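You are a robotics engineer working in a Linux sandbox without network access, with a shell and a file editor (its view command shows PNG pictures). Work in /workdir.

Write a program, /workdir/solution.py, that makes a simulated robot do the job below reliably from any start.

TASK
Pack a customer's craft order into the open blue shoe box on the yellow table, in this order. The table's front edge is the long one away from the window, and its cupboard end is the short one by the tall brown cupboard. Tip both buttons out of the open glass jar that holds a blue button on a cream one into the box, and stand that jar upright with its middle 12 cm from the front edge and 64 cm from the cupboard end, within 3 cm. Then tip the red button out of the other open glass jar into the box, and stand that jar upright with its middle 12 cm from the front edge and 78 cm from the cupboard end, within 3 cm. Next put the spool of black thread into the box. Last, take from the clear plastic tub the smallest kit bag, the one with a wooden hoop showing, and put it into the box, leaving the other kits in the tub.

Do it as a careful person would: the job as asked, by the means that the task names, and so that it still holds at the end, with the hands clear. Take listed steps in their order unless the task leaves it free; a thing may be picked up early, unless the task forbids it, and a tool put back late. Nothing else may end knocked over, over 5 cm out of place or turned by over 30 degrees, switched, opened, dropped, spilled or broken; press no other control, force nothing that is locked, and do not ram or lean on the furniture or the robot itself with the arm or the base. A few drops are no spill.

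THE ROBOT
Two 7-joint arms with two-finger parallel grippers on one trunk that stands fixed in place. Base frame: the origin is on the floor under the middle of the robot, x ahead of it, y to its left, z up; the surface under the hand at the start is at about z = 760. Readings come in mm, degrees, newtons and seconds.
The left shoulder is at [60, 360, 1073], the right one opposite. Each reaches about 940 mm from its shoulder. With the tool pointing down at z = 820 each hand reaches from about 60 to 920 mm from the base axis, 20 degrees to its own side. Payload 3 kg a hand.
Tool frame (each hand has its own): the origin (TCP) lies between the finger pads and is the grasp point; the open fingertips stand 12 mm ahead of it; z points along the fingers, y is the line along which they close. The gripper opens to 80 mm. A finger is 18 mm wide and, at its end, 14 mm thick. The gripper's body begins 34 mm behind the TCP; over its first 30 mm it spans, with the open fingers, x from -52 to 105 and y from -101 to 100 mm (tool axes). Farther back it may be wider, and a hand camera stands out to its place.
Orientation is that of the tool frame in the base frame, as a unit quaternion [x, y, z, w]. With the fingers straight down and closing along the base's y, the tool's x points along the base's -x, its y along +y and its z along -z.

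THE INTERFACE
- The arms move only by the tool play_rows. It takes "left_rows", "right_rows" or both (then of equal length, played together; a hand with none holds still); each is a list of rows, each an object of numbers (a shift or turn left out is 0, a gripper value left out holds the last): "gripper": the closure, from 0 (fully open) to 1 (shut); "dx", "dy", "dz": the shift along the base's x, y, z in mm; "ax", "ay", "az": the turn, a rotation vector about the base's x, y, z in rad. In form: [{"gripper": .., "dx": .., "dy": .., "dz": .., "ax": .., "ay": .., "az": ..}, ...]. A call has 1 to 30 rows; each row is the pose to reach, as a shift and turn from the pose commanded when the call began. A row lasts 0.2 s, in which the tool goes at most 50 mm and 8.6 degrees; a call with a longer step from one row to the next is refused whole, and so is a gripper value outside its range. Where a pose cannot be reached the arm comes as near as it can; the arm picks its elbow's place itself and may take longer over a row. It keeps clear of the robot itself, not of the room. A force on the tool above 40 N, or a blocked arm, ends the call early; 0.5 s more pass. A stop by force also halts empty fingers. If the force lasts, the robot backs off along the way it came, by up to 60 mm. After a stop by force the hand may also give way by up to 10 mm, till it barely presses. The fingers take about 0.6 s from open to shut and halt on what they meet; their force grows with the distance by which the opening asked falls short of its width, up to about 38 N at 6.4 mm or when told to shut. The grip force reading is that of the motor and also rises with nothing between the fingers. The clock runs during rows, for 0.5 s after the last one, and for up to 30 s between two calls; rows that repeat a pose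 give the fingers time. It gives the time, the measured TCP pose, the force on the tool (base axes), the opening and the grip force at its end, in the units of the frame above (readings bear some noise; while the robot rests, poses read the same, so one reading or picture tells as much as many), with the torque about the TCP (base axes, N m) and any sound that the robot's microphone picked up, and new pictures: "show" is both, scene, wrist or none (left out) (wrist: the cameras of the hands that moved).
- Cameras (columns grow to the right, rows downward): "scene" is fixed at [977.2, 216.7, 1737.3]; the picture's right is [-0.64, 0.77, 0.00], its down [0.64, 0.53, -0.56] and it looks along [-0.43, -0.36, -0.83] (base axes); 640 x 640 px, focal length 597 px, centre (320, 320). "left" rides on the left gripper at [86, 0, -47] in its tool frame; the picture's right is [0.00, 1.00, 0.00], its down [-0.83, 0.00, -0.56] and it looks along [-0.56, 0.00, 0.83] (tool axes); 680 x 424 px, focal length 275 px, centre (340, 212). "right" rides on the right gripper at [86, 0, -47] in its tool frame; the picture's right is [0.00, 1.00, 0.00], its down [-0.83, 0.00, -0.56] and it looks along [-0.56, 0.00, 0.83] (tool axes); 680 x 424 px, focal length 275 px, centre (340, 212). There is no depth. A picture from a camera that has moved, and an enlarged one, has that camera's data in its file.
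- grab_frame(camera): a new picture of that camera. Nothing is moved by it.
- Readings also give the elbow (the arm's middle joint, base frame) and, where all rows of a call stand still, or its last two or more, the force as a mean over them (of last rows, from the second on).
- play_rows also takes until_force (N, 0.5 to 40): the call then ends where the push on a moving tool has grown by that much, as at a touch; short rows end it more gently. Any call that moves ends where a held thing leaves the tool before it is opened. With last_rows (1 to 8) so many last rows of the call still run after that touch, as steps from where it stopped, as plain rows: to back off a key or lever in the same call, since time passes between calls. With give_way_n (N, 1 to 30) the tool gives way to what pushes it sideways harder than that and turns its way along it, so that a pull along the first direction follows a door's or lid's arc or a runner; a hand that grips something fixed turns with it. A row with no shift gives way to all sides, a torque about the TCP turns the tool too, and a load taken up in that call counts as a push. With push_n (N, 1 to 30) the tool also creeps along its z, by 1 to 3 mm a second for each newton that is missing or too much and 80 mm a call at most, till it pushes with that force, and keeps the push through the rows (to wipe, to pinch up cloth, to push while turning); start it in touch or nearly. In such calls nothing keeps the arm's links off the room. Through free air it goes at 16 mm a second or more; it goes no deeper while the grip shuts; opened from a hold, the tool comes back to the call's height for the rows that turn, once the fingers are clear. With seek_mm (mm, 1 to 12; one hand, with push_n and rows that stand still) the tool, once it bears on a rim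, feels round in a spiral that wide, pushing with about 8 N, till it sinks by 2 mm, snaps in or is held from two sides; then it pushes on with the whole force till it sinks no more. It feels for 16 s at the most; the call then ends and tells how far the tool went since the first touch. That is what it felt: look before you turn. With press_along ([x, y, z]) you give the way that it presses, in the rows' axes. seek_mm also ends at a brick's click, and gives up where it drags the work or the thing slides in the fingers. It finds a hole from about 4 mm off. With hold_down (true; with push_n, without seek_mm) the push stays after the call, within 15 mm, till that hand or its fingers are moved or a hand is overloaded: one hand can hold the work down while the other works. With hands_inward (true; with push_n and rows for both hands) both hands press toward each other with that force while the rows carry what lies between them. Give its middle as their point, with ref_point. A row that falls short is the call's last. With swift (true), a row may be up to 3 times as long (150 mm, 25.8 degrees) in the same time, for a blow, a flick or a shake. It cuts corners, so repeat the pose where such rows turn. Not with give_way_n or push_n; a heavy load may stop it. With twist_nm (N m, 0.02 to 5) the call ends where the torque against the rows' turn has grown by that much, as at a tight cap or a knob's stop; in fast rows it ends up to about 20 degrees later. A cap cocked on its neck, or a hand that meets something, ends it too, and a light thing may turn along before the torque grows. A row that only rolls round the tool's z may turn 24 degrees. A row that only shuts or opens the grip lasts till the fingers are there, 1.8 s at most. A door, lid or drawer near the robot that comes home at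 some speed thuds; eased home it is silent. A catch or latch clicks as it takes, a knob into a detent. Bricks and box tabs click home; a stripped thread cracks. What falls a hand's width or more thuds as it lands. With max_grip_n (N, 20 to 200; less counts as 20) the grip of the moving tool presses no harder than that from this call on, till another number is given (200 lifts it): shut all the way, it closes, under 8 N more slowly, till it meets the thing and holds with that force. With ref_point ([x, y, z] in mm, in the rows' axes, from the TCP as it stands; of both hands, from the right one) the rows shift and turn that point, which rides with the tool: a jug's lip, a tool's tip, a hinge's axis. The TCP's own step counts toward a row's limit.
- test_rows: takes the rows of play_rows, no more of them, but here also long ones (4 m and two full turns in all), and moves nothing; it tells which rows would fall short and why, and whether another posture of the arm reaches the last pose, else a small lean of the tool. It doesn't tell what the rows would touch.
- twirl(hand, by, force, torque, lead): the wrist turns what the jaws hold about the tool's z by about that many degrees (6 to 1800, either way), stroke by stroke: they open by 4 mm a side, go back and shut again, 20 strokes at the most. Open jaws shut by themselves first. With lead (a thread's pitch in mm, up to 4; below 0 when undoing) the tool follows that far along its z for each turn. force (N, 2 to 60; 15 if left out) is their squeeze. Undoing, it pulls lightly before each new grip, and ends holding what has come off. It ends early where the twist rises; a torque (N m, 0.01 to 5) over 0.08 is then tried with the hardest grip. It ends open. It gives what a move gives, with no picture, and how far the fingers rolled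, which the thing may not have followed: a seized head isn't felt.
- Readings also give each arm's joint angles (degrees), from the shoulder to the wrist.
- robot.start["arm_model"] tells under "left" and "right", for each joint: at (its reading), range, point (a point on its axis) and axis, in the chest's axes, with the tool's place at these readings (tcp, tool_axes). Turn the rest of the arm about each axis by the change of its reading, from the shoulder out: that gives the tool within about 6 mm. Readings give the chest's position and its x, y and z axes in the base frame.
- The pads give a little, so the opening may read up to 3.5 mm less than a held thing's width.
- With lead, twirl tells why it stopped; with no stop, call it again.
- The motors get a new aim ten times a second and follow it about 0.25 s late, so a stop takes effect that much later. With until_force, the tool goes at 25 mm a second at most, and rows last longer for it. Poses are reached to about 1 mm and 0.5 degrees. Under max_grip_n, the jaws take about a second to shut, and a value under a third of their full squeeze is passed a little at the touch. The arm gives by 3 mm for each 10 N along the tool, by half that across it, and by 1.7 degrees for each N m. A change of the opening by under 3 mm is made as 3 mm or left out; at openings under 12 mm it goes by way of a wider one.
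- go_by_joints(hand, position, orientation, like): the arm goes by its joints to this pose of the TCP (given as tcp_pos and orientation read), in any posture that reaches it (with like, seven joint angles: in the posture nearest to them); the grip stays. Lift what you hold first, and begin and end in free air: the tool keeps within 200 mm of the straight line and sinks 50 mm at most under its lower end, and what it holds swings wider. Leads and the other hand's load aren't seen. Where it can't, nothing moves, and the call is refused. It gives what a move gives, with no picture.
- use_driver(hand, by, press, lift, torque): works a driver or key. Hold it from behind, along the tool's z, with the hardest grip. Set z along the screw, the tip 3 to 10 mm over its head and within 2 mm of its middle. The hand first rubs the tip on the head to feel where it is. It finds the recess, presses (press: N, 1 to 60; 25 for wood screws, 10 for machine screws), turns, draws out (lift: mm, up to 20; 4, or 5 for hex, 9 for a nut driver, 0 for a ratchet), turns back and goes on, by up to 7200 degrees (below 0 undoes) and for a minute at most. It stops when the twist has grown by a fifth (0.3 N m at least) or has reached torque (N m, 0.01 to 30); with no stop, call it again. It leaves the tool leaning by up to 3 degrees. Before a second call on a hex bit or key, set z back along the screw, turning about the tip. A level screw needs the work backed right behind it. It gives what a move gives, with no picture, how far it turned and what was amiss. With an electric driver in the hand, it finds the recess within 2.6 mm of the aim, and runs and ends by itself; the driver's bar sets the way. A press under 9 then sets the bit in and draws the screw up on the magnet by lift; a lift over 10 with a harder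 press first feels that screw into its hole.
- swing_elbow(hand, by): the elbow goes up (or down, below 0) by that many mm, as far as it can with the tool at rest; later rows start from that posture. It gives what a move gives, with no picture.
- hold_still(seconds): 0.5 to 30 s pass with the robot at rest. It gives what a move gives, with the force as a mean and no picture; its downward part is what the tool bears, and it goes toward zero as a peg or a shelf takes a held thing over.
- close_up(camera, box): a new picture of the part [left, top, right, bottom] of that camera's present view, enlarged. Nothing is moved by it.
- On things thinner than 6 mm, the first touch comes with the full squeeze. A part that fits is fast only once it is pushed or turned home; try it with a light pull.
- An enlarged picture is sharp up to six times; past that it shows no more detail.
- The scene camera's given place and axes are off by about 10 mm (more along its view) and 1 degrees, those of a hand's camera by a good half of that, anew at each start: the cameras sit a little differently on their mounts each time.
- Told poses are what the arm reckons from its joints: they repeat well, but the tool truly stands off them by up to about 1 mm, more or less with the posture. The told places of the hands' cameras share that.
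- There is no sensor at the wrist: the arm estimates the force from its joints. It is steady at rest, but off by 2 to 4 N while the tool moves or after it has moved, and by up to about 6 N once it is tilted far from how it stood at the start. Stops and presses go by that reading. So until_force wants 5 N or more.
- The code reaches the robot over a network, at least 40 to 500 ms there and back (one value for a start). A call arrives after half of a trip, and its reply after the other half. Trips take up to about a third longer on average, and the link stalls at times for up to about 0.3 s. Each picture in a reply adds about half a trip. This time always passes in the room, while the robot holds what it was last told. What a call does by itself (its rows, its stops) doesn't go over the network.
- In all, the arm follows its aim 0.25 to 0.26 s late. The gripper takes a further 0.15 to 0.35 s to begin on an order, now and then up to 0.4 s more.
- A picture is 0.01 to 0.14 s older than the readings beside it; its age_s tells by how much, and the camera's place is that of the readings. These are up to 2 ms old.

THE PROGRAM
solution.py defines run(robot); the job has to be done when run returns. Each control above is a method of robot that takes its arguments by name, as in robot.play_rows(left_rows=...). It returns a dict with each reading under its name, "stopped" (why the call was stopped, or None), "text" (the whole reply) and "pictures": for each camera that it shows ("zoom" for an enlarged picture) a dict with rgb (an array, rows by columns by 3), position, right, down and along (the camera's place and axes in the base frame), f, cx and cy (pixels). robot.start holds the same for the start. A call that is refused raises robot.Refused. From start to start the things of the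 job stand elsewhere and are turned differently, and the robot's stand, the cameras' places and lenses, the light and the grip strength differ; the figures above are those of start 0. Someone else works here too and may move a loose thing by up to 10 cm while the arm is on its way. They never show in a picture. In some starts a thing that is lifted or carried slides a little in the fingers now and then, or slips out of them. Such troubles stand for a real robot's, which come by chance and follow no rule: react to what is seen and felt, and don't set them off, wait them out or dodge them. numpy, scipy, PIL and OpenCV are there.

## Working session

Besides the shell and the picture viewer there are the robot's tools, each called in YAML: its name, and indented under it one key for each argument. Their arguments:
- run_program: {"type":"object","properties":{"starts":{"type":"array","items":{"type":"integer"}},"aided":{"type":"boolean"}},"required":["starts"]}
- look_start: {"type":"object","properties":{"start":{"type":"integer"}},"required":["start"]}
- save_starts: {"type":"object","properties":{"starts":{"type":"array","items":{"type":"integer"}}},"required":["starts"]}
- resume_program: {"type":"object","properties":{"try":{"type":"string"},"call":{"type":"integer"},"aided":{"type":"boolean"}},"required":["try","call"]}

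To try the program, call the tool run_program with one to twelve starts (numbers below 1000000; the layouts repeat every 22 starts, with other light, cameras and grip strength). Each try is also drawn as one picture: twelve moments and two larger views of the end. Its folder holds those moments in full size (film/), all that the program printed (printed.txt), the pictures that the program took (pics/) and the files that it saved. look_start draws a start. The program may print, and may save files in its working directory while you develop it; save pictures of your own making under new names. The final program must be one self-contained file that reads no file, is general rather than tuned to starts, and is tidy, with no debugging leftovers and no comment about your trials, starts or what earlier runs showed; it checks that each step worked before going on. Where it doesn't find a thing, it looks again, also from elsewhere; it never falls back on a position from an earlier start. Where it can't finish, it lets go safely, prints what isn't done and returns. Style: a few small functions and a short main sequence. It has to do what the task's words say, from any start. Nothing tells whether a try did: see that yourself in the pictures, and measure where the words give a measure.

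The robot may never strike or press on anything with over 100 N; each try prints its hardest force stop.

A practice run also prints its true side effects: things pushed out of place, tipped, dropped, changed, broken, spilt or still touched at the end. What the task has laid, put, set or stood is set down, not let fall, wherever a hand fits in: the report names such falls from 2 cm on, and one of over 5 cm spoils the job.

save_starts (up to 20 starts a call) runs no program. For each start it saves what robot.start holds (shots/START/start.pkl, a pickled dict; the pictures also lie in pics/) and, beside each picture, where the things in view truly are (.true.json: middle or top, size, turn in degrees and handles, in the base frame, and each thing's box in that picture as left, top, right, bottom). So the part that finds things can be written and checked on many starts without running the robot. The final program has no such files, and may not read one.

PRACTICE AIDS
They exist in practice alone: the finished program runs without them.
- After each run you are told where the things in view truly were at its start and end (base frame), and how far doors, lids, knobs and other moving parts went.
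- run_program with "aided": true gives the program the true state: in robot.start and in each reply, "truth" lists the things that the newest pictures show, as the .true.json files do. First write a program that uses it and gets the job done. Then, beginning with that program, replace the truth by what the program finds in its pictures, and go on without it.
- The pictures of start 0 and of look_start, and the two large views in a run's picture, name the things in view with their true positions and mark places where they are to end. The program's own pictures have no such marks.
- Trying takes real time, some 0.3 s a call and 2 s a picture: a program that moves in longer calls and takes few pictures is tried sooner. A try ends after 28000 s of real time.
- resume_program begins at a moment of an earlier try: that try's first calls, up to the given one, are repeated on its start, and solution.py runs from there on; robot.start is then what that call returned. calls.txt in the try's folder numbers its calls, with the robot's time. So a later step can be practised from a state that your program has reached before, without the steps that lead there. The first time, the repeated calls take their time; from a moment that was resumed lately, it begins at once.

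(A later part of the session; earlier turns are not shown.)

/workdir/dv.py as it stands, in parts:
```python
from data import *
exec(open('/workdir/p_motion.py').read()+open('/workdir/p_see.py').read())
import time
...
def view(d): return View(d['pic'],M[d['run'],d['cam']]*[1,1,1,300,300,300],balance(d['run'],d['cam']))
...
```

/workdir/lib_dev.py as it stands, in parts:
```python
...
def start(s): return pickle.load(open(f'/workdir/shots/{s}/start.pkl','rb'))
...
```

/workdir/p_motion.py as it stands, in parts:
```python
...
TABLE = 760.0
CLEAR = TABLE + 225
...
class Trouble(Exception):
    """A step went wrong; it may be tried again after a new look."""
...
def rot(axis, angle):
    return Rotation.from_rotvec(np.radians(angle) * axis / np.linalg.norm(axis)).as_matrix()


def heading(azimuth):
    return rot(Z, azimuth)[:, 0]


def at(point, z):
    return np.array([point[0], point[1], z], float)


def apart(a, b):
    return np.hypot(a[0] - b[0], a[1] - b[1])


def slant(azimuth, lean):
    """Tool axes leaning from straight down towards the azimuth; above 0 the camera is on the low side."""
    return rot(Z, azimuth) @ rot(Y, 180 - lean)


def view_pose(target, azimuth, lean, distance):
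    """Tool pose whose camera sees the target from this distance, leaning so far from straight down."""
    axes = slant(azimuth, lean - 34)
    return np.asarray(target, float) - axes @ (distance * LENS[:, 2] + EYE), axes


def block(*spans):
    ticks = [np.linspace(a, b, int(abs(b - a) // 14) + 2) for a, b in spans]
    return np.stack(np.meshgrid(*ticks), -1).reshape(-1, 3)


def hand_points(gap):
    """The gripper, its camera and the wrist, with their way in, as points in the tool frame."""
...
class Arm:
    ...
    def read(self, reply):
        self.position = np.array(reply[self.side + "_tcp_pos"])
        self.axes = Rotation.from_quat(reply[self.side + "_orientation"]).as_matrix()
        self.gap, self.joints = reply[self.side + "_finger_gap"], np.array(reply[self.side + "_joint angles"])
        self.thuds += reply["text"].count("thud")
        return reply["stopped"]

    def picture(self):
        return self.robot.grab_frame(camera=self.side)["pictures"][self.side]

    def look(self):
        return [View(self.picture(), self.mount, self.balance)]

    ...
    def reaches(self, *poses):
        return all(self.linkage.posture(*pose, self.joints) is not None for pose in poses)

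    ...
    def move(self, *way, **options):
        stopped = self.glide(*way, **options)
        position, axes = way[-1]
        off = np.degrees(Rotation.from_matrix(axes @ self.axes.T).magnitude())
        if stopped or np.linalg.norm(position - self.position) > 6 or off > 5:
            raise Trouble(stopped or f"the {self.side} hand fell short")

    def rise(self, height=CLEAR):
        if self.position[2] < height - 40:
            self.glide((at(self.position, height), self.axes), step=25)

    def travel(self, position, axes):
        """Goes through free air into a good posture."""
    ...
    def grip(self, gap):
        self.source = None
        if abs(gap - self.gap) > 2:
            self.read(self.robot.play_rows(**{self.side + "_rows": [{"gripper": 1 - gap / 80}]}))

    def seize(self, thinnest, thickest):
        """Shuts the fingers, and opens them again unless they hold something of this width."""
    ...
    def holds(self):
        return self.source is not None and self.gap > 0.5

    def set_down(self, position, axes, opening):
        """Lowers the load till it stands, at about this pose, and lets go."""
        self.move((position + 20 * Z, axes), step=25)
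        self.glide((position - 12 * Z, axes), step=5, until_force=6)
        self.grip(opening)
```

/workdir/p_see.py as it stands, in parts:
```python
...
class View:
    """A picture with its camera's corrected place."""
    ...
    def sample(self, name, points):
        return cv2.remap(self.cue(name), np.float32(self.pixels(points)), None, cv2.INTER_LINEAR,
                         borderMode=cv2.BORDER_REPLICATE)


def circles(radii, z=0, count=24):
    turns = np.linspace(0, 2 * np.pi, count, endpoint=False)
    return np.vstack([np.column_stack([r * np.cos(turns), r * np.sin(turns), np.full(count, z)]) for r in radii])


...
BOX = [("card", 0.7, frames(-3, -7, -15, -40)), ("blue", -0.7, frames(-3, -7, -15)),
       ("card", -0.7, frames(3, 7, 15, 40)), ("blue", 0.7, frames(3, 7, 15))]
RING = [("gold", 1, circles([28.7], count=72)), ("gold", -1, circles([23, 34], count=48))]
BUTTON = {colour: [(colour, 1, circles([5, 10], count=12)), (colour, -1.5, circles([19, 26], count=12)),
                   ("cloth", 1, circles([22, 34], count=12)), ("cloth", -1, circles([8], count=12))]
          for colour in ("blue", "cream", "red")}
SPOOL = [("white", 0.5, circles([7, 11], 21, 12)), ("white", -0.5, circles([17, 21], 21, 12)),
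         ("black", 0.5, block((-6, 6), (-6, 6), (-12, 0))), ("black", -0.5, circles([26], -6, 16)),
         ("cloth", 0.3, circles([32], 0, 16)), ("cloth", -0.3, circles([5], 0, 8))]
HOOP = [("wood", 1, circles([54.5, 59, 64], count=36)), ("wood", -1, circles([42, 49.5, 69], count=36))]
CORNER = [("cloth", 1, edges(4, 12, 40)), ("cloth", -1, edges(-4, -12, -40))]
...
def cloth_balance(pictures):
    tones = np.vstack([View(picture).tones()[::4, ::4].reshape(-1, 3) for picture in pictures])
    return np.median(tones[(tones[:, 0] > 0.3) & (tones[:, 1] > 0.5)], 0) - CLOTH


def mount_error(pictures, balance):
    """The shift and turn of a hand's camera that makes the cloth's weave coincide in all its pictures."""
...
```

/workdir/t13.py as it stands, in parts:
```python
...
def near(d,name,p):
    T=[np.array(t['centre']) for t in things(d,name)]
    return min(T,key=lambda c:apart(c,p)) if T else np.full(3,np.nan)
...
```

```bash
cd /workdir; python - <<'E'
s=open('p_see.py').read()
s=s.replace('''HOOP = [''','''LYING_SPOOL = [("black", 1, block((-5, 5), (-5, 5), (-13, 13))), ("black", -1, circles([24], 0, 16)),
               ("white", 0.4, np.vstack([circles([4, 9], z, 8) for z in (-21, 21)])),
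               ("cloth", 0.3, circles([32], 0, 16)), ("cloth", -0.3, circles([5], 0, 8))]
HOOP = [''')
open('p_see.py','w').write(s)
E
cat > p_job.py <<'E'


# ---------------------------------------------------------------- things

class Thing:
    """Something of the job, with the pose (x, y, z, turn, tilt) in which it was seen last.

    Each rest is a way in which it may stand or lie: its model, the least agreement that counts,
    its usual z, turn and tilt, and how far these may differ.
    """

    def __init__(self, name, size, *rests):
        self.name, self.size, self.rests, self.pose = name, np.array(size), rests, None

    def spot(self, views, near, reach):
        for model, least, usual, play in self.rests:
            pose, score = locate(views, model, [*near[:2], *usual], [*np.broadcast_to(reach, 2), *play])
            if score > least:
                self.pose = pose
                return True
        return False

    def room(self, points, inside=False):
        """How far the points keep from the thing, or from its walls where they are to go inside."""
        beyond = (np.abs((points - self.pose[:3]) @ rot(Z, self.pose[3]))[:, :2] - self.size[:2] / 2).max(1)
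        return np.maximum(-beyond - 4 if inside else beyond, points[:, 2] - TABLE - self.size[2]).min()


class Jar(Thing):
    """Glass is hard to see: a jar is found by its top button, and then by the bright ring round its neck."""

    def __init__(self, name, *colours):
        super().__init__(name, (66, 66, 88), (RING, 0.5, (TABLE + 72, 0, 0), (0, 0, 0)))
        self.buttons = [Thing(f"the {colour} button", (28, 28, 5), (BUTTON[colour], 1.2, (TABLE + 10, 0, 0), (0, 0, 0)))
                        for colour in colours]
        self.contents = self.buttons

    def spot(self, views, near, reach):
        if not self.contents:
            return super().spot(views, near, 60)
        if not self.contents[0].spot(views, near, reach):
            return False
        self.pose = self.contents[0].pose
        return super().spot(views, self.pose, 20)


class Bench:
    """The two arms and the things that they work on."""

    def __init__(self, robot):
        self.left, self.right = self.arms = Arm(robot, "left"), Arm(robot, "right")
        self.corner = Thing("the table's corner", (0, 0, 0), (CORNER, 0.4, (TABLE, 0, 0), (0, 15, 0)))
        self.box = Thing("the box", (311, 191, 116), (BOX, 0.38, (TABLE + 116, 90, 0), (0, 90, 0)))
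        self.jars = Jar("the first jar", "blue", "cream"), Jar("the second jar", "red")
        self.spool = Thing("the spool", (28, 28, 43), (SPOOL, 0.72, (TABLE + 21, 0, 0), (0, 0, 0)),
                           (LYING_SPOOL, 0.9, (TABLE + 14, 90, 90), (0, 90, 0)))
        self.kit = Thing("the kit's hoop", (24, 162, 193), (HOOP, 0.35, (TABLE + 77, 0, 90), (6, 20, 20)),
                         (HOOP, 0.35, (TABLE + 35, 90, 0), (25, 90, 40)))

    def other(self, arm):
        return self.arms[arm is self.left]

    def room(self, pose, gap, target):
        points = pose[0] + hand_points(gap) @ pose[1].T
        return min(thing.room(points) for thing in (self.box, self.spool, *self.jars) if thing is not target)

    def in_box(self, thing):
        return self.box.room(at(thing.pose, TABLE)[None], inside=True) > 0


def scan(arm, swing):
    """Views of the arm's half of the table, which also serve to calibrate its camera."""
    pictures = [arm.robot.start["pictures"][arm.side]]
    for x, y, azimuth, lean in ((580, 280, 45, 15), (750, 200, 0, 38), (610, 220, -50, 25)):
        arm.travel(*view_pose((x, arm.sign * y, TABLE), arm.sign * azimuth + swing, lean, 430 + 2 * abs(swing)))
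        pictures.append(arm.picture())
    arm.balance = cloth_balance(pictures)
    arm.mount = mount_error(pictures, arm.balance)
    return [View(picture, arm.mount, arm.balance) for picture in pictures[1:]]


def survey(bench):
    missing = [bench.corner, bench.box, *bench.jars, bench.spool, bench.kit]
    for swing in (0, 20, -20):
        views = scan(bench.right, swing) + scan(bench.left, swing)
        missing = [thing for thing in missing if not thing.spot(views, (600, -100), (350, 650))]
        if not missing:
            return
    raise Trouble("not found: " + ", ".join(thing.name for thing in missing))


def find(arm, thing, azimuth, lean, distance):
    """Looks at the thing; where it isn't seen, from other sides and from farther off."""
    for swing, scale in ((0, 1), (-25, 1.5), (-25, 1), (25, 2), (25, 1)):
        pose = view_pose(thing.pose[:3], azimuth + swing, lean, distance * scale)
        if arm.reaches(pose):
            arm.travel(*pose)
            views = arm.look()
            if thing.spot(views, thing.pose, 130 * scale) and scale == 1:
                return views
    raise Trouble(f"{thing.name} is not to be seen")


def confirm(arm, thing, tolerance):
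    """Makes sure, just before it matters, that nobody has moved the thing."""
    before = thing.pose
    if not thing.spot(arm.look(), before, 120) or apart(before, thing.pose) > tolerance:
        raise Trouble(f"{thing.name} is not where it was")


def stand_by(arm, box):
    """Takes the idle hand out of the way, to a place from which it watches the box."""
    find(arm, box, -70 * arm.sign, 48, 660)


def choose(arm, options):
    """The best of these (merit, pose) that the arm reaches, also from above."""
    for _, (position, axes) in sorted(options, key=lambda option: -option[0]):
        if arm.reaches((position, axes), (at(position, CLEAR), axes)):
            return position, axes
    raise Trouble(f"the {arm.side} hand cannot get there")


# ---------------------------------------------------------------- jars

def neck_hold(bench, jar, place, views=()):
    """A hold on the neck of a jar at this place that leaves the hand room, with its camera over bare cloth."""
    options = []
    for azimuth in range(-115, 20, 5):
        pose = at(place, TABLE + 83) - 2 * heading(azimuth), slant(azimuth, 50)
        under = at(place, TABLE) + block((-150, -70), (-25, 25), (0, 0)) @ rot(Z, azimuth).T
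        bare = sum(view.sample("cloth", under[None]).mean() for view in views)
        if (room := bench.room(pose, 80, jar)) > -5:
            options.append((min(room, 20) + 10 * bare - abs(azimuth + 75) / 10, pose))
    return choose(bench.left, options)


def take_jar(bench, jar):
    arm = bench.left
    arm.grip(80)
    position, axes = neck_hold(bench, jar, jar.pose, find(arm, jar, arm.bearing(jar.pose) - 20, 28, 240))
    arm.travel(at(position - 75 * axes[:, 2], CLEAR), axes)
    for back in (60, 0):
        arm.move((position - back * axes[:, 2], axes), step=20)
        if jar.contents:
            confirm(arm, jar.contents[0], 14)
    arm.seize(48, 62)
    arm.move((at(position, CLEAR), axes), step=30)


def tipped(roll):
    """Tool axes that tip a held jar so that its weight never twists it between the pads."""
    lean = np.degrees(np.arctan2(np.tan(np.radians(50)), np.cos(np.radians(roll))))
    return slant(-100, min(lean, 100)) @ rot(Z, -roll)


def pour(bench, jar):
    """Tips the jar over the box, and rocks it until each button has been heard to land."""
    arm, spot = bench.left, at(bench.box.pose, CLEAR) - 55 * heading(bench.box.pose[3])

    def roll(*angles):
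        arm.move(*[(spot, tipped(angle)) for angle in angles], step=35)

    roll(0, 30, 60)
    confirm(bench.right, bench.box, 15)
    landed = arm.thuds + len(jar.contents)
    roll(80, 100)
    for _ in range(3):
        if arm.thuds < landed:
            roll(130, 160, 160, 160, 160)
    jar.contents = []
    roll(130, 100, 80, 60, 30, 0)


def stand_jar(bench, jar, goal):
    arm = bench.left
    position, axes = neck_hold(bench, jar, goal)
    arm.move((at(position, CLEAR), axes), step=35)
    arm.set_down(position, axes, 80)
    jar.pose = np.r_[goal[:2], jar.pose[2:]]
    arm.move((arm.position - 60 * axes[:, 2], axes), step=20)
    views = find(arm, jar, -50, 28, 260)
    jar.contents = [button for button in jar.buttons if button.spot(views, jar.pose, 20)]
    if jar.contents or apart(jar.pose, goal) > 15:
        raise Trouble(f"{jar.name} is not yet empty and in its place")


def empty_jar(bench, jar, from_front, from_end):
    stand_by(bench.right, bench.box)
    if not bench.left.holds():
        take_jar(bench, jar)
    if jar.contents:
        pour(bench, jar)
    stand_jar(bench, jar, bench.corner.pose[:3] + rot(Z, bench.corner.pose[3]) @ [from_front, from_end, 0])


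# ---------------------------------------------------------------- spool

def take_spool(bench, arm):
    spool = bench.spool
    arm.grip(64)
    find(arm, spool, arm.bearing(spool.pose), 40, 300)
    bearing, lying = arm.bearing(spool.pose), spool.pose[4] > 45
    azimuths = spool.pose[3] + np.array([0, 180]) if lying else bearing + np.arange(0, 360, 15)
    options = []
    for azimuth, lean in itertools.product(azimuths, range(-40, 21, 10)):
        pose = spool.pose[:3] + (4 if lying else 10) * Z, slant(azimuth, lean)
        if (room := bench.room(pose, 64, spool)) > 0:
            options.append((min(room, 20) - abs(lean) / 2 + 3 * heading(azimuth) @ heading(bearing), pose))
    position, axes = choose(arm, options)
    arm.travel(at(position, CLEAR), axes)
    arm.move((position + 45 * Z, axes), step=30)
    confirm(arm, spool, 6)
    arm.move((position, axes), step=15)
    arm.seize(10, 34)
    arm.move((at(position, CLEAR), axes), step=30)


def spool_place(bench, arm):
    """A pose low in the box, towards the end that the kit leaves free, with the spool as it stood."""
    box, (source, held) = bench.box, arm.source
    turn, held_lean, hand = box.pose[3], -np.degrees(np.arcsin(held[2, 0])), hand_points(45)
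    options = []
    for azimuth, lean, aside in itertools.product((turn - 90, turn + 90), range(-30, 21, 10), range(-56, 57, 4)):
        position = at(box.pose, source[2] + 4) + 50 * heading(turn) + aside * heading(azimuth)
        axes = rot(heading(turn - 90), 14) @ slant(azimuth, lean)
        if (room := box.room(position + hand @ axes.T, inside=True)) > 3:
            options.append((room - abs(lean - held_lean) / 4 - abs(aside) / 50 + np.cos(np.radians(azimuth)),
                            (position, axes)))
    return choose(arm, options)


def pack_spool(bench):
    box, spool = bench.box, bench.spool
    arm = min(bench.arms, key=lambda arm: (not arm.holds(), apart(arm.linkage.points[0], spool.pose)))
    stand_by(bench.other(arm), box)
    if not arm.holds():
        take_spool(bench, arm)
    position, axes = spool_place(bench, arm)
    arm.travel(at(position, CLEAR), axes)
    confirm(arm, box, 15)
    position, axes = spool_place(bench, arm)
    arm.move((at(position, box.pose[2] + 45), axes), step=25)
    confirm(bench.other(arm), box, 20)
    arm.set_down(position, axes, 45)
    spool.pose = np.r_[position, 0, 0]
    find(arm, spool, box.pose[3] - 180 * (arm is bench.left), 25, 300)
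    if not bench.in_box(spool):
        raise Trouble("the spool is not in the box")


# ---------------------------------------------------------------- kit

def take_kit(bench):
    """Slips one finger between the bag's top and the kit behind it, and pinches the bag above its hoop."""
    arm, kit = bench.right, bench.kit
    arm.grip(50)
    find(arm, kit, kit.pose[3], 55, 270)
    frame = rot(Z, kit.pose[3])
    axes = frame @ rot(Y, -22) @ slant(-90, 0)
    origin = kit.pose[:3] - 6 * frame[:, 1] - axes @ [0, 25, 12]
    way = [(origin + frame @ [behind, 0, above], axes)
           for behind, above in ((-14, 222), (18, 147), (20, 126), (35, 118), (33, 100), (16, 87), (4, 67))]
    arm.travel(*way[0])
    arm.move(way[1])
    arm.move(*way[2:], step=8)
    arm.seize(0.5, 8)
    arm.move((arm.position + 50 * Z, frame @ rot(Y, -10) @ slant(-90, 0)),
             (at(arm.position, TABLE + 305), frame @ slant(-90, 0)), step=20)


def lay_kit(bench):
    """Stands the bag on the floor at one end of the box and lowers its top towards the other."""
    arm, box = bench.right, bench.box

    def pose(along, height, lean=0.0):
        turn = box.pose[3]
        return at(box.pose, TABLE + height) + rot(Z, turn) @ [along, 0.6 * lean, 0], slant(turn - 90, lean)

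    arm.rise(TABLE + 305)
    arm.move(pose(-70, 305), step=30)
    confirm(arm, box, 15)
    arc = [pose(135 * (np.sin(angle) - 1), 15 + 135 * np.cos(angle), -10.4 * angle) for angle in np.linspace(0.2, 1.35, 7)]
    arm.move(pose(-70, 305), pose(-80, 230), pose(-135, 175), pose(-135, 152), *arc, step=25)
    arm.grip(40)
    bench.kit.pose = np.r_[pose(-60, 20)[0], box.pose[3], 0]


def pack_kit(bench):
    stand_by(bench.left, bench.box)
    if not bench.right.holds():
        take_kit(bench)
    lay_kit(bench)
    find(bench.right, bench.kit, 0, 5, 380)
    if not bench.in_box(bench.kit):
        raise Trouble("the kit is not in the box")


# ---------------------------------------------------------------- the job

def persist(bench, step, *arguments):
    """Does a step; after a mishap it frees the hands and takes the step up again."""
    for _ in range(5):
        try:
            return step(bench, *arguments)
        except (Trouble, bench.left.robot.Refused) as trouble:
            print("Mishap:", trouble)
            for arm in bench.arms:
                if not arm.holds():
                    arm.grip(max(arm.gap, 40))
                arm.rise()
    raise Trouble


def withdraw(arm):
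    """Puts back what the hand still holds, and lifts it clear of the table."""
    try:
        if arm.holds():
            position, axes = arm.source
            arm.move((at(position, max(arm.position[2], CLEAR)), axes))
            arm.set_down(position, axes, min(arm.gap + 30, 80))
        arm.travel(np.array([480, 330 * arm.sign, TABLE + 420]), slant(0, 0))
    except Trouble as trouble:
        print("Mishap:", trouble)


def run(robot):
    bench = Bench(robot)
    steps = [("finding the things", survey),
             ("emptying and standing the first jar", empty_jar, bench.jars[0], 120, 640),
             ("emptying and standing the second jar", empty_jar, bench.jars[1], 120, 780),
             ("packing the spool", pack_spool),
             ("packing the kit", pack_kit)]
    try:
        while steps:
            persist(bench, *steps[0][1:])
            print("Done:", steps.pop(0)[0])
    except Trouble:
        print("Not done:", "; ".join(step[0] for step in steps))
    for arm in bench.arms:
        withdraw(arm)
E
cat > p_dev.py <<'E'

# ---- dev hooks
import pickle, sys
KEYS = {'the box': 'shoe box', 'jar': 'tall jam jar', 'button': 'coat button', 'spool': 'thread spool', 'hoop': 'dream catcher kit'}
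VERBOSE = []
def note(*a):
    VERBOSE.append(' '.join(map(str, a))); open('log.txt', 'w').write('\n'.join(VERBOSE) + '\n')
class Spy:
    def __init__(s, robot):
        s.robot, s.start, s.Refused, s.n, s.last = robot, robot.start, robot.Refused, 0, robot.start
        Spy.truth = robot.start.get('truth') or []; Spy.all = list(Spy.truth)
        pickle.dump(robot.start, open('00_start.pkl', 'wb'))
    def __getattr__(s, name):
        def call(**kw):
            s.n += 1
            f = sys._getframe(1); names = []
            while f and len(names) < 6:
                if f.f_code.co_name not in ('play', 'glide', 'move', 'travel', 'grip', 'look', 'picture', 'call', 'roll', '<genexpr>', '<lambda>'): names.append(f.f_code.co_name)
                f = f.f_back
            who = '-'.join(n for n in names[:2][::-1] if n != 'persist')
            try: r = getattr(s.robot, name)(**kw)
            except s.Refused as e:
                note(f'#{s.n} {who} {name} REFUSED {e}'); raise
            if name in ('grab_frame', 'close_up'):
                cam = kw['camera']; T = Spy.truth = r.get('truth') or []; Spy.all += T; side = cam if cam != 'scene' else 'left'; q = s.last
                p, A = np.array(q[side + '_tcp_pos']), Rotation.from_quat(q[side + '_orientation']).as_matrix()
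                pickle.dump(dict(pic=r['pictures'][cam if name == 'grab_frame' else 'zoom'], cam=cam, p=p, R=A, gap=q[side + '_finger_gap'], truth=T, mount=ARMS[side].mount, balance=ARMS[side].balance), open(f'{s.n:03d}_{who}.pkl', 'wb'))
                seen = [f"{t['name'].split()[-1]}{[int(x) for x in t['centre']]}".replace(' ', '') + (f"t{t['tilt']}" if t.get('tilt') else '') for t in T if 'centre' in t and any(k in t['name'] for k in ('shoe box', 'jam jar', 'coat button', 'thread spool', 'dream'))]
                seen, s.seen = [x for x in seen if x not in s.__dict__.get('seen', set())], s.__dict__.get('seen', set()) | set(seen)
                note(f'#{s.n} {who} look {cam}', *seen)
            elif name != 'test_rows':
                s.last = r; h = kw.get('hand') or ('right' if 'right_rows' in kw else 'left')
                note(f"#{s.n} {who} {name[:4]} {h[0]} t={r['time_s']} p={[round(x) for x in r[h + '_tcp_pos']]} Fz={r[h + '_contact_force'][2]} gap={r[h + '_finger_gap']}/{r[h + '_grip_force']} q={[int(x) for x in r[h + '_joint angles']]}".replace(', ', ','), (r['stopped'] or '')[:100], *[l for l in r['text'].split('\n') if 'heard' in l])
            return r
        return call
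_locate, _init, _print, ARMS = locate, Arm.__init__, print, {}
def init(self, robot, side): _init(self, robot, side); ARMS[side] = self
Arm.__init__ = init
def print(*a): note('>>', *a); _print(*a)
def locate(views, model, guess, spans):
    pose, score = _locate(views, model, guess, spans)
    name = getattr(sys._getframe(1).f_locals.get('self'), 'name', '?'); key = next((v for k, v in KEYS.items() if k in name), None)
    T = [t for t in (Spy.all if len(views) > 1 else Spy.truth) if t['name'] == key]; err = ''
    if T:
        t = min(T, key=lambda t: apart(t['centre'], pose)); err = f"err={(pose[:2] - t['centre'][:2]).round().astype(int).tolist()}" + (f" dyaw={pose[3] - t['yaw'] % 180:.1f}" if 'box' in name else '')
    if 'corner' in name:
        T = [t for t in Spy.all if t['name'] == 'yellow table']
        if T: err = f"goal err={(pose[:3] + rot(Z, pose[3]) @ [120, 780, 0] - T[0]['top'] + [40, 80, 0])[:2].round().tolist()}"
    note(f'    SPOT {name} {pose.round().astype(int).tolist()} s={score:.2f} {err}'.replace(', ', ','))
    return pose, score
_run = run
def run(robot):
    _run(Spy(robot))
E
cat p_motion.py p_see.py p_job.py p_dev.py > solution.py; python -c "import ast;ast.parse(open('solution.py').read())"; wc -l solution.py
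```

```text
722 solution.py
```

run_program:
  starts: [1,5,6,10,12,13]
  aided: true

```text
start 1: the program ran to its end; ended at 79 s after 43 calls; force stops 0; side effects: none; picture: runs/011_start1/film.png
truly, at the start (base frame, mm): tall jam jar middle [600.0, 170.0, 804.0], turned -90.0 degrees; shoe box middle [480.0, -130.0, 818.0], turned -90.0 degrees; coat button middle [600.0, 170.0, 771.0], turned -90.0 degrees; yellow table top [500.0, 370.0, 760.0], turned -90.0 degrees; tall jam jar middle [640.0, 300.0, 804.0], turned -90.0 degrees; coat button middle [640.0, 300.0, 766.0], turned -90.0 degrees; thread spool middle [703.0, 111.0, 781.0], turned 113.0 degrees; stock shoe box top [480.0, -130.0, 764.0], turned -90.0 degrees; dream catcher kit middle [709.0, -364.0, 860.0], turned -90.0 degrees
truly, at the end (base frame, mm): tall jam jar middle [600.0, 171.0, 804.0], turned -90.0 degrees; shoe box middle [480.0, -130.0, 818.0], turned -90.0 degrees; coat button middle [600.0, 171.0, 771.0], turned -90.0 degrees; coat button middle [600.0, 171.0, 766.0], turned -90.0 degrees; yellow table top [500.0, 370.0, 760.0], turned -90.0 degrees; tall jam jar middle [640.0, 300.0, 804.0], turned -90.0 degrees; coat button middle [640.0, 300.0, 766.0], turned -90.0 degrees; thread spool middle [703.0, 111.0, 781.0], turned 113.0 degrees; stock shoe box top [480.0, -130.0, 764.0], turned -90.0 degrees; dream catcher kit middle [709.0, -364.0, 860.0], turned -90.0 degrees; colouring kit middle [763.0, -334.0, 891.0], turned -91.0 degrees; scratch art kit middle [734.0, -368.0, 867.0], turned -91.0 degrees; lolly stick kit middle [780.0, -370.0, 871.0], turned -89.0 degrees
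Done: finding the things
Mishap: the left hand fell short
Mishap: the left hand fell short
Mishap: the left hand fell short
Mishap: the left hand fell short
Mishap: the left hand fell short
Not done: emptying and standing the first jar; emptying and standing the second jar; packing the spool; packing the kit

start 5: the program ran to its end; ended at 178 s after 97 calls; force stops 0; side effects: spool is still touched; picture: runs/011_start5/film.png
truly, at the start (base frame, mm): tall jam jar middle [650.0, 120.0, 804.0], turned -90.0 degrees; shoe box middle [512.0, -284.0, 818.0], turned 91.0 degrees; coat button middle [650.0, 120.0, 771.0], turned -90.0 degrees; coat button middle [650.0, 120.0, 766.0], turned -90.0 degrees; yellow table top [550.0, 320.0, 760.0], turned -90.0 degrees; tall jam jar middle [690.0, 250.0, 804.0], turned -90.0 degrees; coat button middle [690.0, 250.0, 766.0], turned -90.0 degrees; thread spool middle [728.0, -45.0, 781.0], turned -46.0 degrees; stock shoe box top [512.0, -284.0, 764.0], turned 91.0 degrees; dream catcher kit middle [759.0, -414.0, 860.0], turned -90.0 degrees; colouring kit middle [813.0, -384.0, 891.0], turned -91.0 degrees; scratch art kit middle [783.0, -418.0, 867.0], turned -91.0 degrees; handwritten price card middle [959.0, -453.0, 1021.0], turned -90.0 degrees; lolly stick kit middle [829.0, -420.0, 871.0], turned -89.0 degrees
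truly, at the end (base frame, mm): shoe box middle [512.0, -284.0, 818.0], turned 91.0 degrees; coat button middle [587.0, -415.0, 766.0], turned -102.0 degrees; coat button middle [599.0, -244.0, 778.0], turned 83.0 degrees; yellow table top [550.0, 320.0, 760.0], turned -90.0 degrees; coat button middle [576.0, -281.0, 766.0], turned 81.0 degrees; thread spool middle [479.0, -344.0, 1171.0], turned -72.0 degrees; stock shoe box top [512.0, -284.0, 764.0], turned 91.0 degrees; dream catcher kit middle [759.0, -414.0, 860.0], turned -90.0 degrees; colouring kit middle [813.0, -384.0, 891.0], turned -91.0 degrees; scratch art kit middle [783.0, -418.0, 867.0], turned -91.0 degrees
truly, parts that move: kitchen scale tare button slides from 0 (shut) to 2 (open) mm: -0 at the start, -0 to -0 on the way, -0 at the end
Done: finding the things
Done: emptying and standing the first jar
Done: emptying and standing the second jar
Mishap: the box is not where it was
Mishap: the box is not where it was
Mishap: the box is not where it was
Mishap: the box is not where it was
Mishap: the box is not where it was
Not done: packing the spool; packing the kit

start 6: the program ran to its end; ended at 189 s after 108 calls; force stops 0; side effects: none; picture: runs/011_start6/film.png
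truly, at the start (base frame, mm): tall jam jar middle [650.0, 120.0, 804.0], turned -90.0 degrees; shoe box middle [513.0, -143.0, 818.0], turned 69.0 degrees; coat button middle [650.0, 120.0, 771.0], turned -90.0 degrees; yellow table top [550.0, 320.0, 760.0], turned -90.0 degrees; tall jam jar middle [690.0, 250.0, 804.0], turned -90.0 degrees; coat button middle [690.0, 250.0, 766.0], turned -90.0 degrees; thread spool middle [754.0, 86.0, 781.0], turned -135.0 degrees; stock shoe box top [513.0, -143.0, 764.0], turned 69.0 degrees; dream catcher kit middle [759.0, -414.0, 860.0], turned -90.0 degrees; colouring kit middle [813.0, -384.0, 891.0], turned -91.0 degrees
truly, at the end (base frame, mm): shoe box middle [513.0, -143.0, 818.0], turned 69.0 degrees; coat button middle [579.0, -121.0, 766.0], turned -66.0 degrees; coat button middle [528.0, -194.0, 766.0], turned 68.0 degrees; yellow table top [550.0, 320.0, 760.0], turned -90.0 degrees; coat button middle [503.0, -174.0, 766.0], turned -46.0 degrees; thread spool middle [760.0, 151.0, 781.0], turned -135.0 degrees; stock shoe box top [513.0, -143.0, 764.0], turned 69.0 degrees; dream catcher kit middle [759.0, -414.0, 860.0], turned -90.0 degrees; colouring kit middle [813.0, -384.0, 891.0], turned -91.0 degrees; scratch art kit middle [783.0, -418.0, 867.0], turned -91.0 degrees
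truly, parts that move: kitchen scale tare button slides from 0 (shut) to 2 (open) mm: -0 at the start, -0 to -0 on the way, -0 at the end; button tin lid turns from 0 (shut) to 110 (open) degrees: -0 at the start, -0 to -0 on the way, -0 at the end
Done: finding the things
Done: emptying and standing the first jar
Mishap: the red button is not where it was
Done: emptying and standing the second jar
Mishap: the spool is not where it was
Mishap: the box is not where it was
Mishap: the box is not where it was
Mishap: the box is not where it was
Mishap: the box is not where it was
Not done: packing the spool; packing the kit

start 10: the program ran to its end; ended at 225 s after 109 calls; force stops 0; side effects: none; picture: runs/011_start10/film.png
truly, at the start (base frame, mm): tall jam jar middle [650.0, 120.0, 804.0], turned -90.0 degrees; shoe box middle [535.0, -229.0, 818.0], turned -84.0 degrees; coat button middle [650.0, 120.0, 771.0], turned -90.0 degrees; yellow table top [550.0, 320.0, 760.0], turned -90.0 degrees; tall jam jar middle [690.0, 250.0, 804.0], turned -90.0 degrees; coat button middle [690.0, 250.0, 766.0], turned -90.0 degrees; thread spool middle [761.0, 43.0, 781.0], turned -96.0 degrees; stock shoe box top [535.0, -229.0, 764.0], turned -84.0 degrees; dream catcher kit middle [759.0, -414.0, 860.0], turned -90.0 degrees
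truly, at the end (base frame, mm): shoe box middle [535.0, -229.0, 818.0], turned -84.0 degrees; coat button middle [585.0, -272.0, 766.0], turned -173.0 degrees; coat button middle [600.0, -196.0, 766.0], turned -152.0 degrees; yellow table top [550.0, 320.0, 760.0], turned -90.0 degrees; coat button middle [561.0, -233.0, 766.0], turned 78.0 degrees; thread spool middle [760.0, 42.0, 781.0], turned -95.0 degrees; stock shoe box top [535.0, -229.0, 764.0], turned -84.0 degrees; dream catcher kit middle [759.0, -414.0, 860.0], turned -90.0 degrees; colouring kit middle [813.0, -384.0, 891.0], turned -91.0 degrees; scratch art kit middle [783.0, -418.0, 867.0], turned -91.0 degrees
truly, parts that move: kitchen scale tare button slides from 0 (shut) to 2 (open) mm: -0 at the start, -0 to -0 on the way, -0 at the end; button tin lid turns from 0 (shut) to 110 (open) degrees: -0 at the start, -0 to -0 on the way, -0 at the end
Done: finding the things
Done: emptying and standing the first jar
Mishap: the second jar is not to be seen
Done: emptying and standing the second jar
Mishap: the box is not where it was
Mishap: the box is not where it was
Mishap: the box is not where it was
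Mishap: the box is not where it was
Mishap: the box is not where it was
Not done: packing the spool; packing the kit

start 12: the program ran to its end; ended at 168 s after 96 calls; force stops 0; side effects: spool is still touched; picture: runs/011_start12/film.png
truly, at the start (base frame, mm): tall jam jar middle [650.0, 120.0, 804.0], turned -90.0 degrees; shoe box middle [530.0, -158.0, 818.0], turned 92.0 degrees; coat button middle [650.0, 120.0, 771.0], turned -90.0 degrees; coat button middle [650.0, 120.0, 766.0], turned -90.0 degrees; yellow table top [550.0, 320.0, 760.0], turned -90.0 degrees; tall jam jar middle [690.0, 250.0, 804.0], turned -90.0 degrees; coat button middle [690.0, 250.0, 766.0], turned -90.0 degrees; thread spool middle [717.0, 49.0, 781.0], turned 163.0 degrees; stock shoe box top [530.0, -158.0, 764.0], turned 92.0 degrees; dream catcher kit middle [759.0, -414.0, 860.0], turned -90.0 degrees; colouring kit middle [813.0, -384.0, 891.0], turned -91.0 degrees; navy fabric pack middle [763.0, -168.0, 773.0], turned -85.0 degrees; scratch art kit middle [783.0, -418.0, 867.0], turned -91.0 degrees; lolly stick kit middle [829.0, -420.0, 871.0], turned -89.0 degrees; handwritten price card middle [959.0, -453.0, 1021.0], turned -90.0 degrees
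truly, at the end (base frame, mm): tall jam jar middle [507.0, 98.0, 804.0], turned -159.0 degrees; shoe box middle [530.0, -158.0, 818.0], turned 92.0 degrees; coat button middle [596.0, -294.0, 766.0], turned 122.0 degrees; coat button middle [592.0, -242.0, 766.0], turned -5.0 degrees; yellow table top [550.0, 320.0, 760.0], turned -90.0 degrees; tall jam jar middle [507.0, 238.0, 804.0], turned -90.0 degrees; coat button middle [619.0, -294.0, 778.0], turned 114.0 degrees; thread spool middle [481.0, 344.0, 1171.0], turned -171.0 degrees; stock shoe box top [530.0, -158.0, 764.0], turned 92.0 degrees; dream catcher kit middle [759.0, -414.0, 860.0], turned -90.0 degrees; colouring kit middle [813.0, -384.0, 891.0], turned -91.0 degrees; scratch art kit middle [783.0, -418.0, 867.0], turned -91.0 degrees
truly, parts that move: kitchen scale tare button slides from 0 (shut) to 2 (open) mm: -0 at the start, -0 to -0 on the way, -0 at the end; button tin lid turns from 0 (shut) to 110 (open) degrees: -0 at the start, -0 to -0 on the way, -0 at the end
Done: finding the things
Done: emptying and standing the first jar
Done: emptying and standing the second jar
Mishap: the box is not where it was
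Mishap: the box is not where it was
Mishap: the box is not where it was
Mishap: the box is not where it was
Mishap: the box is not where it was
Not done: packing the spool; packing the kit

start 13: the program ran to its end; ended at 122 s after 64 calls; force stops 0; side effects: none; picture: runs/011_start13/film.png
truly, at the start (base frame, mm): tall jam jar middle [650.0, 170.0, 804.0], turned -90.0 degrees; shoe box middle [530.0, -130.0, 818.0], turned -90.0 degrees; coat button middle [650.0, 170.0, 771.0], turned -90.0 degrees; yellow table top [550.0, 370.0, 760.0], turned -90.0 degrees; tall jam jar middle [690.0, 300.0, 804.0], turned -90.0 degrees; coat button middle [690.0, 300.0, 766.0], turned -90.0 degrees; thread spool middle [773.0, 79.0, 781.0], turned -102.0 degrees; stock shoe box top [530.0, -130.0, 764.0], turned -90.0 degrees; dream catcher kit middle [759.0, -364.0, 860.0], turned -90.0 degrees; colouring kit middle [813.0, -334.0, 891.0], turned -91.0 degrees
truly, at the end (base frame, mm): tall jam jar middle [650.0, 170.0, 804.0], turned -90.0 degrees; shoe box middle [530.0, -130.0, 818.0], turned -90.0 degrees; coat button middle [650.0, 170.0, 771.0], turned -90.0 degrees; coat button middle [650.0, 170.0, 766.0], turned -90.0 degrees; yellow table top [550.0, 370.0, 760.0], turned -90.0 degrees; tall jam jar middle [690.0, 300.0, 804.0], turned -90.0 degrees; coat button middle [690.0, 300.0, 766.0], turned -90.0 degrees; thread spool middle [773.0, 79.0, 781.0], turned -102.0 degrees; stock shoe box top [530.0, -130.0, 764.0], turned -90.0 degrees; dream catcher kit middle [759.0, -364.0, 860.0], turned -90.0 degrees; scratch art kit middle [783.0, -368.0, 867.0], turned -91.0 degrees; colouring kit middle [813.0, -334.0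, 891.0], turned -91.0 degrees
truly, parts that move: kitchen scale tare button slides from 0 (shut) to 2 (open) mm: -0 at the start, -0 to -0 on the way, -0 at the end
Done: finding the things
Mishap: the blue button is not where it was
Mishap: the blue button is not where it was
Mishap: the blue button is not where it was
Mishap: the blue button is not where it was
Mishap: the blue button is not where it was
Not done: emptying and standing the first jar; emptying and standing the second jar; packing the spool; packing the kit
```

```bash
cd /workdir/runs; sed -n 1,50p 011_start1/log.txt | cut -c1-190; echo ======13; sed -n 20,48p 011_start13/log.txt | cut -c1-190
```

```text
#1 survey-scan go_b r t=1.4 p=[548,-247,1103] Fz=-1.1 gap=80.0/0.0 q=[13,-2,-6,115,15,79,47] 
#2 survey-scan look right jar[600,170,804] box[480,-130,818] button[600,170,771] jar[640,300,804] button[640,300,766] spool[703,111,781] kit[709,-364,860]t8
#3 survey-scan go_b r t=3.2 p=[574,-200,1057] Fz=-0.4 gap=80.0/0.1 q=[18,-2,0,124,-1,54,18] 
#4 survey-scan look right button[600,170,766]
#5 survey-scan go_b r t=5.6 p=[543,-301,1090] Fz=0.1 gap=80.0/0.0 q=[15,-7,-6,122,-6,71,-38] 
#6 survey-scan look right
#7 survey-scan go_b l t=8.3 p=[548,247,1102] Fz=-0.5 gap=80.0/0.0 q=[0,-2,7,115,15,79,47] 
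#8 survey-scan look left
#9 survey-scan go_b l t=10.2 p=[574,200,1057] Fz=0.0 gap=80.0/0.0 q=[4,-2,12,124,0,54,17] 
#10 survey-scan look left
#11 survey-scan go_b l t=12.6 p=[543,301,1089] Fz=0.3 gap=80.0/0.1 q=[2,-7,6,123,-5,71,-39] 
#12 survey-scan look left
    SPOT the table's corner [338,26,760,0,0] s=0.65 goal err=[-6.0,516.0]
    SPOT the box [482,-131,876,90,0] s=0.50 err=[2,-1] dyaw=0.0
    SPOT the blue button [601,172,770,0,0] s=2.00 err=[1,2]
    SPOT the first jar [600,171,832,0,0] s=1.14 err=[0,1]
    SPOT the red button [639,299,770,0,0] s=1.57 err=[-1,-1]
    SPOT the second jar [640,301,832,0,0] s=0.96 err=[0,1]
    SPOT the spool [702,113,781,0,0] s=1.16 err=[-1,2]
    SPOT the kit's hoop [703,-351,837,-2,95] s=0.66 err=[-6,13]
>> Done: finding the things
#13 stand_by-find go_b r t=36.0 p=[346,-504,1292] Fz=-1.3 gap=80.0/0.1 q=[-20,-39,-9,122,7,98,-96] 
#14 stand_by-find look right
    SPOT the box [482,-130,876,89,0] s=0.86 err=[2,0] dyaw=-0.8
#15 take_jar-find go_b l t=38.0 p=[576,192,988] Fz=0.2 gap=80.0/0.0 q=[7,7,11,120,-4,57,-17] 
#16 take_jar-find look left
    SPOT the blue button [603,169,770,0,0] s=1.48 err=[3,-1]
    SPOT the first jar [601,171,832,0,0] s=1.02 err=[1,1]
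#17 empty_jar-take_jar go_b l t=43.7 p=[541,176,985] Fz=1.1 gap=80.0/0.1 q=[-62,-11,80,136,-142,3,-200] 
#18 empty_jar-take_jar play l t=45.5 p=[553,176,882] Fz=1.1 gap=80.0/0.0 q=[-108,-20,131,133,-160,14,-175] 
#19 take_jar-confirm look left
    SPOT the blue button [600,171,770,0,0] s=1.68 err=[0,1]
#20 empty_jar-take_jar play l t=47.1 p=[598,170,844] Fz=0.7 gap=80.0/0.0 q=[-123,-29,144,124,-163,15,-170] 
#21 take_jar-confirm look left
    SPOT the blue button [601,168,770,0,0] s=1.52 err=[1,-2]
#22 take_jar-seize play l t=49.4 p=[598,170,844] Fz=0.4 gap=55.6/20.7 q=[-123,-29,144,124,-163,15,-170] 
#23 empty_jar-take_jar play l t=51.0 p=[599,171,985] Fz=-2.4 gap=55.6/20.9 q=[-99,-16,115,123,-153,0,-187] 
#24 empty_jar-pour play l t=52.6 p=[575,100,987] Fz=-1.6 gap=55.6/20.9 q=[-137,-8,162,122,-164,0,-192] 
>> Mishap: the left hand fell short
#25 stand_by-find go_b r t=53.6 p=[346,-503,1292] Fz=-1.0 gap=80.0/0.2 q=[-20,-39,-9,122,7,98,-96] 
#26 stand_by-find look right jar[578,99,946]t1 button[578,100,914]t1 button[578,100,909]t1
    SPOT the box [482,-132,876,89,0] s=0.86 err=[2,-2] dyaw=-1.1
#27 empty_jar-pour play l t=54.9 p=[571,89,987] Fz=-1.0 gap=55.6/20.4 q=[-136,-9,162,121,-163,0,-194] 
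>> Mishap: the left hand fell short
#28 stand_by-find go_b r t=55.8 p=[346,-504,1292] Fz=-0.3 gap=80.0/0.1 q=[-20,-39,-9,122,7,98,-96] 
#29 stand_by-find look right jar[573,89,947]t1 button[574,89,915]t1 button[574,89,910]t1
    SPOT the box [482,-131,876,89,0] s=0.84 err=[2,-1] dyaw=-0.6
#30 empty_jar-pour play l t=57.1 p=[566,78,988] Fz=-1.0 gap=55.6/20.0 q=[-137,-9,164,121,-164,0,-194] 
>> Mishap: the left hand fell short
#31 stand_by-find go_b r t=58.0 p=[346,-504,1292] Fz=-0.7 gap=80.0/0.1 q=[-20,-39,-9,122,7,98,-96] 
======13
    SPOT the kit's hoop [755,-353,836,-2,95] s=0.67 err=[-4,11]
>> Done: finding the things
#13 stand_by-find go_b r t=38.1 p=[395,-503,1292] Fz=1.0 gap=80.0/0.1 q=[-13,-32,-12,117,7,95,-93] 
#14 stand_by-find look right
    SPOT the box [532,-133,876,90,0] s=0.83 err=[2,-3] dyaw=-0.5
#15 take_jar-find go_b l t=40.4 p=[623,190,987] Fz=0.0 gap=80.0/0.1 q=[13,14,4,110,-3,60,-18] 
#16 take_jar-find look left
    SPOT the blue button [649,172,770,0,0] s=1.36 err=[-1,2]
    SPOT the first jar [650,170,832,0,0] s=1.19 err=[0,0]
#17 empty_jar-take_jar go_b l t=45.3 p=[589,176,985] Fz=-0.8 gap=80.0/0.1 q=[99,29,-72,127,142,1,-105] 
#18 empty_jar-take_jar play l t=47.2 p=[602,175,882] Fz=-1.0 gap=80.0/0.0 q=[92,50,-64,126,150,15,-98] 
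#19 take_jar-confirm look left
    SPOT the blue button [653,170,770,0,0] s=1.35 err=[3,0]
#20 empty_jar-take_jar play l t=49.2 p=[647,170,842] Fz=-0.7 gap=80.0/0.1 q=[82,57,-58,116,150,16,-96] 
#21 take_jar-confirm look left
    SPOT the blue button [658,166,770,0,0] s=1.13 err=[8,-4]
>> Mishap: the blue button is not where it was
#22 rise play l t=51.5 p=[648,171,986] Fz=-1.8 gap=80.0/0.1 q=[83,31,-58,118,128,1,-93] 
#23 stand_by-find go_b r t=52.5 p=[396,-505,1292] Fz=0.1 gap=80.0/0.0 q=[-13,-32,-12,117,7,95,-93] 
#24 stand_by-find look right
    SPOT the box [533,-132,876,89,0] s=0.84 err=[3,-2] dyaw=-1.0
#25 take_jar-find go_b l t=56.6 p=[625,190,988] Fz=0.8 gap=80.0/0.1 q=[63,22,-50,109,16,62,-32] 
#26 take_jar-find look left
    SPOT the blue button [648,172,770,0,0] s=1.29 err=[-2,2]
    SPOT the first jar [650,170,832,0,0] s=1.20 err=[0,0]
#27 empty_jar-take_jar go_b l t=61.1 p=[591,175,985] Fz=-0.2 gap=80.0/0.1 q=[99,29,-71,127,141,1,-104] 
#28 empty_jar-take_jar play l t=63.0 p=[603,174,882] Fz=0.0 gap=80.0/0.0 q=[92,50,-64,126,150,15,-98] 
#29 take_jar-confirm look left
    SPOT the blue button [653,170,770,0,0] s=1.36 err=[3,0]
```

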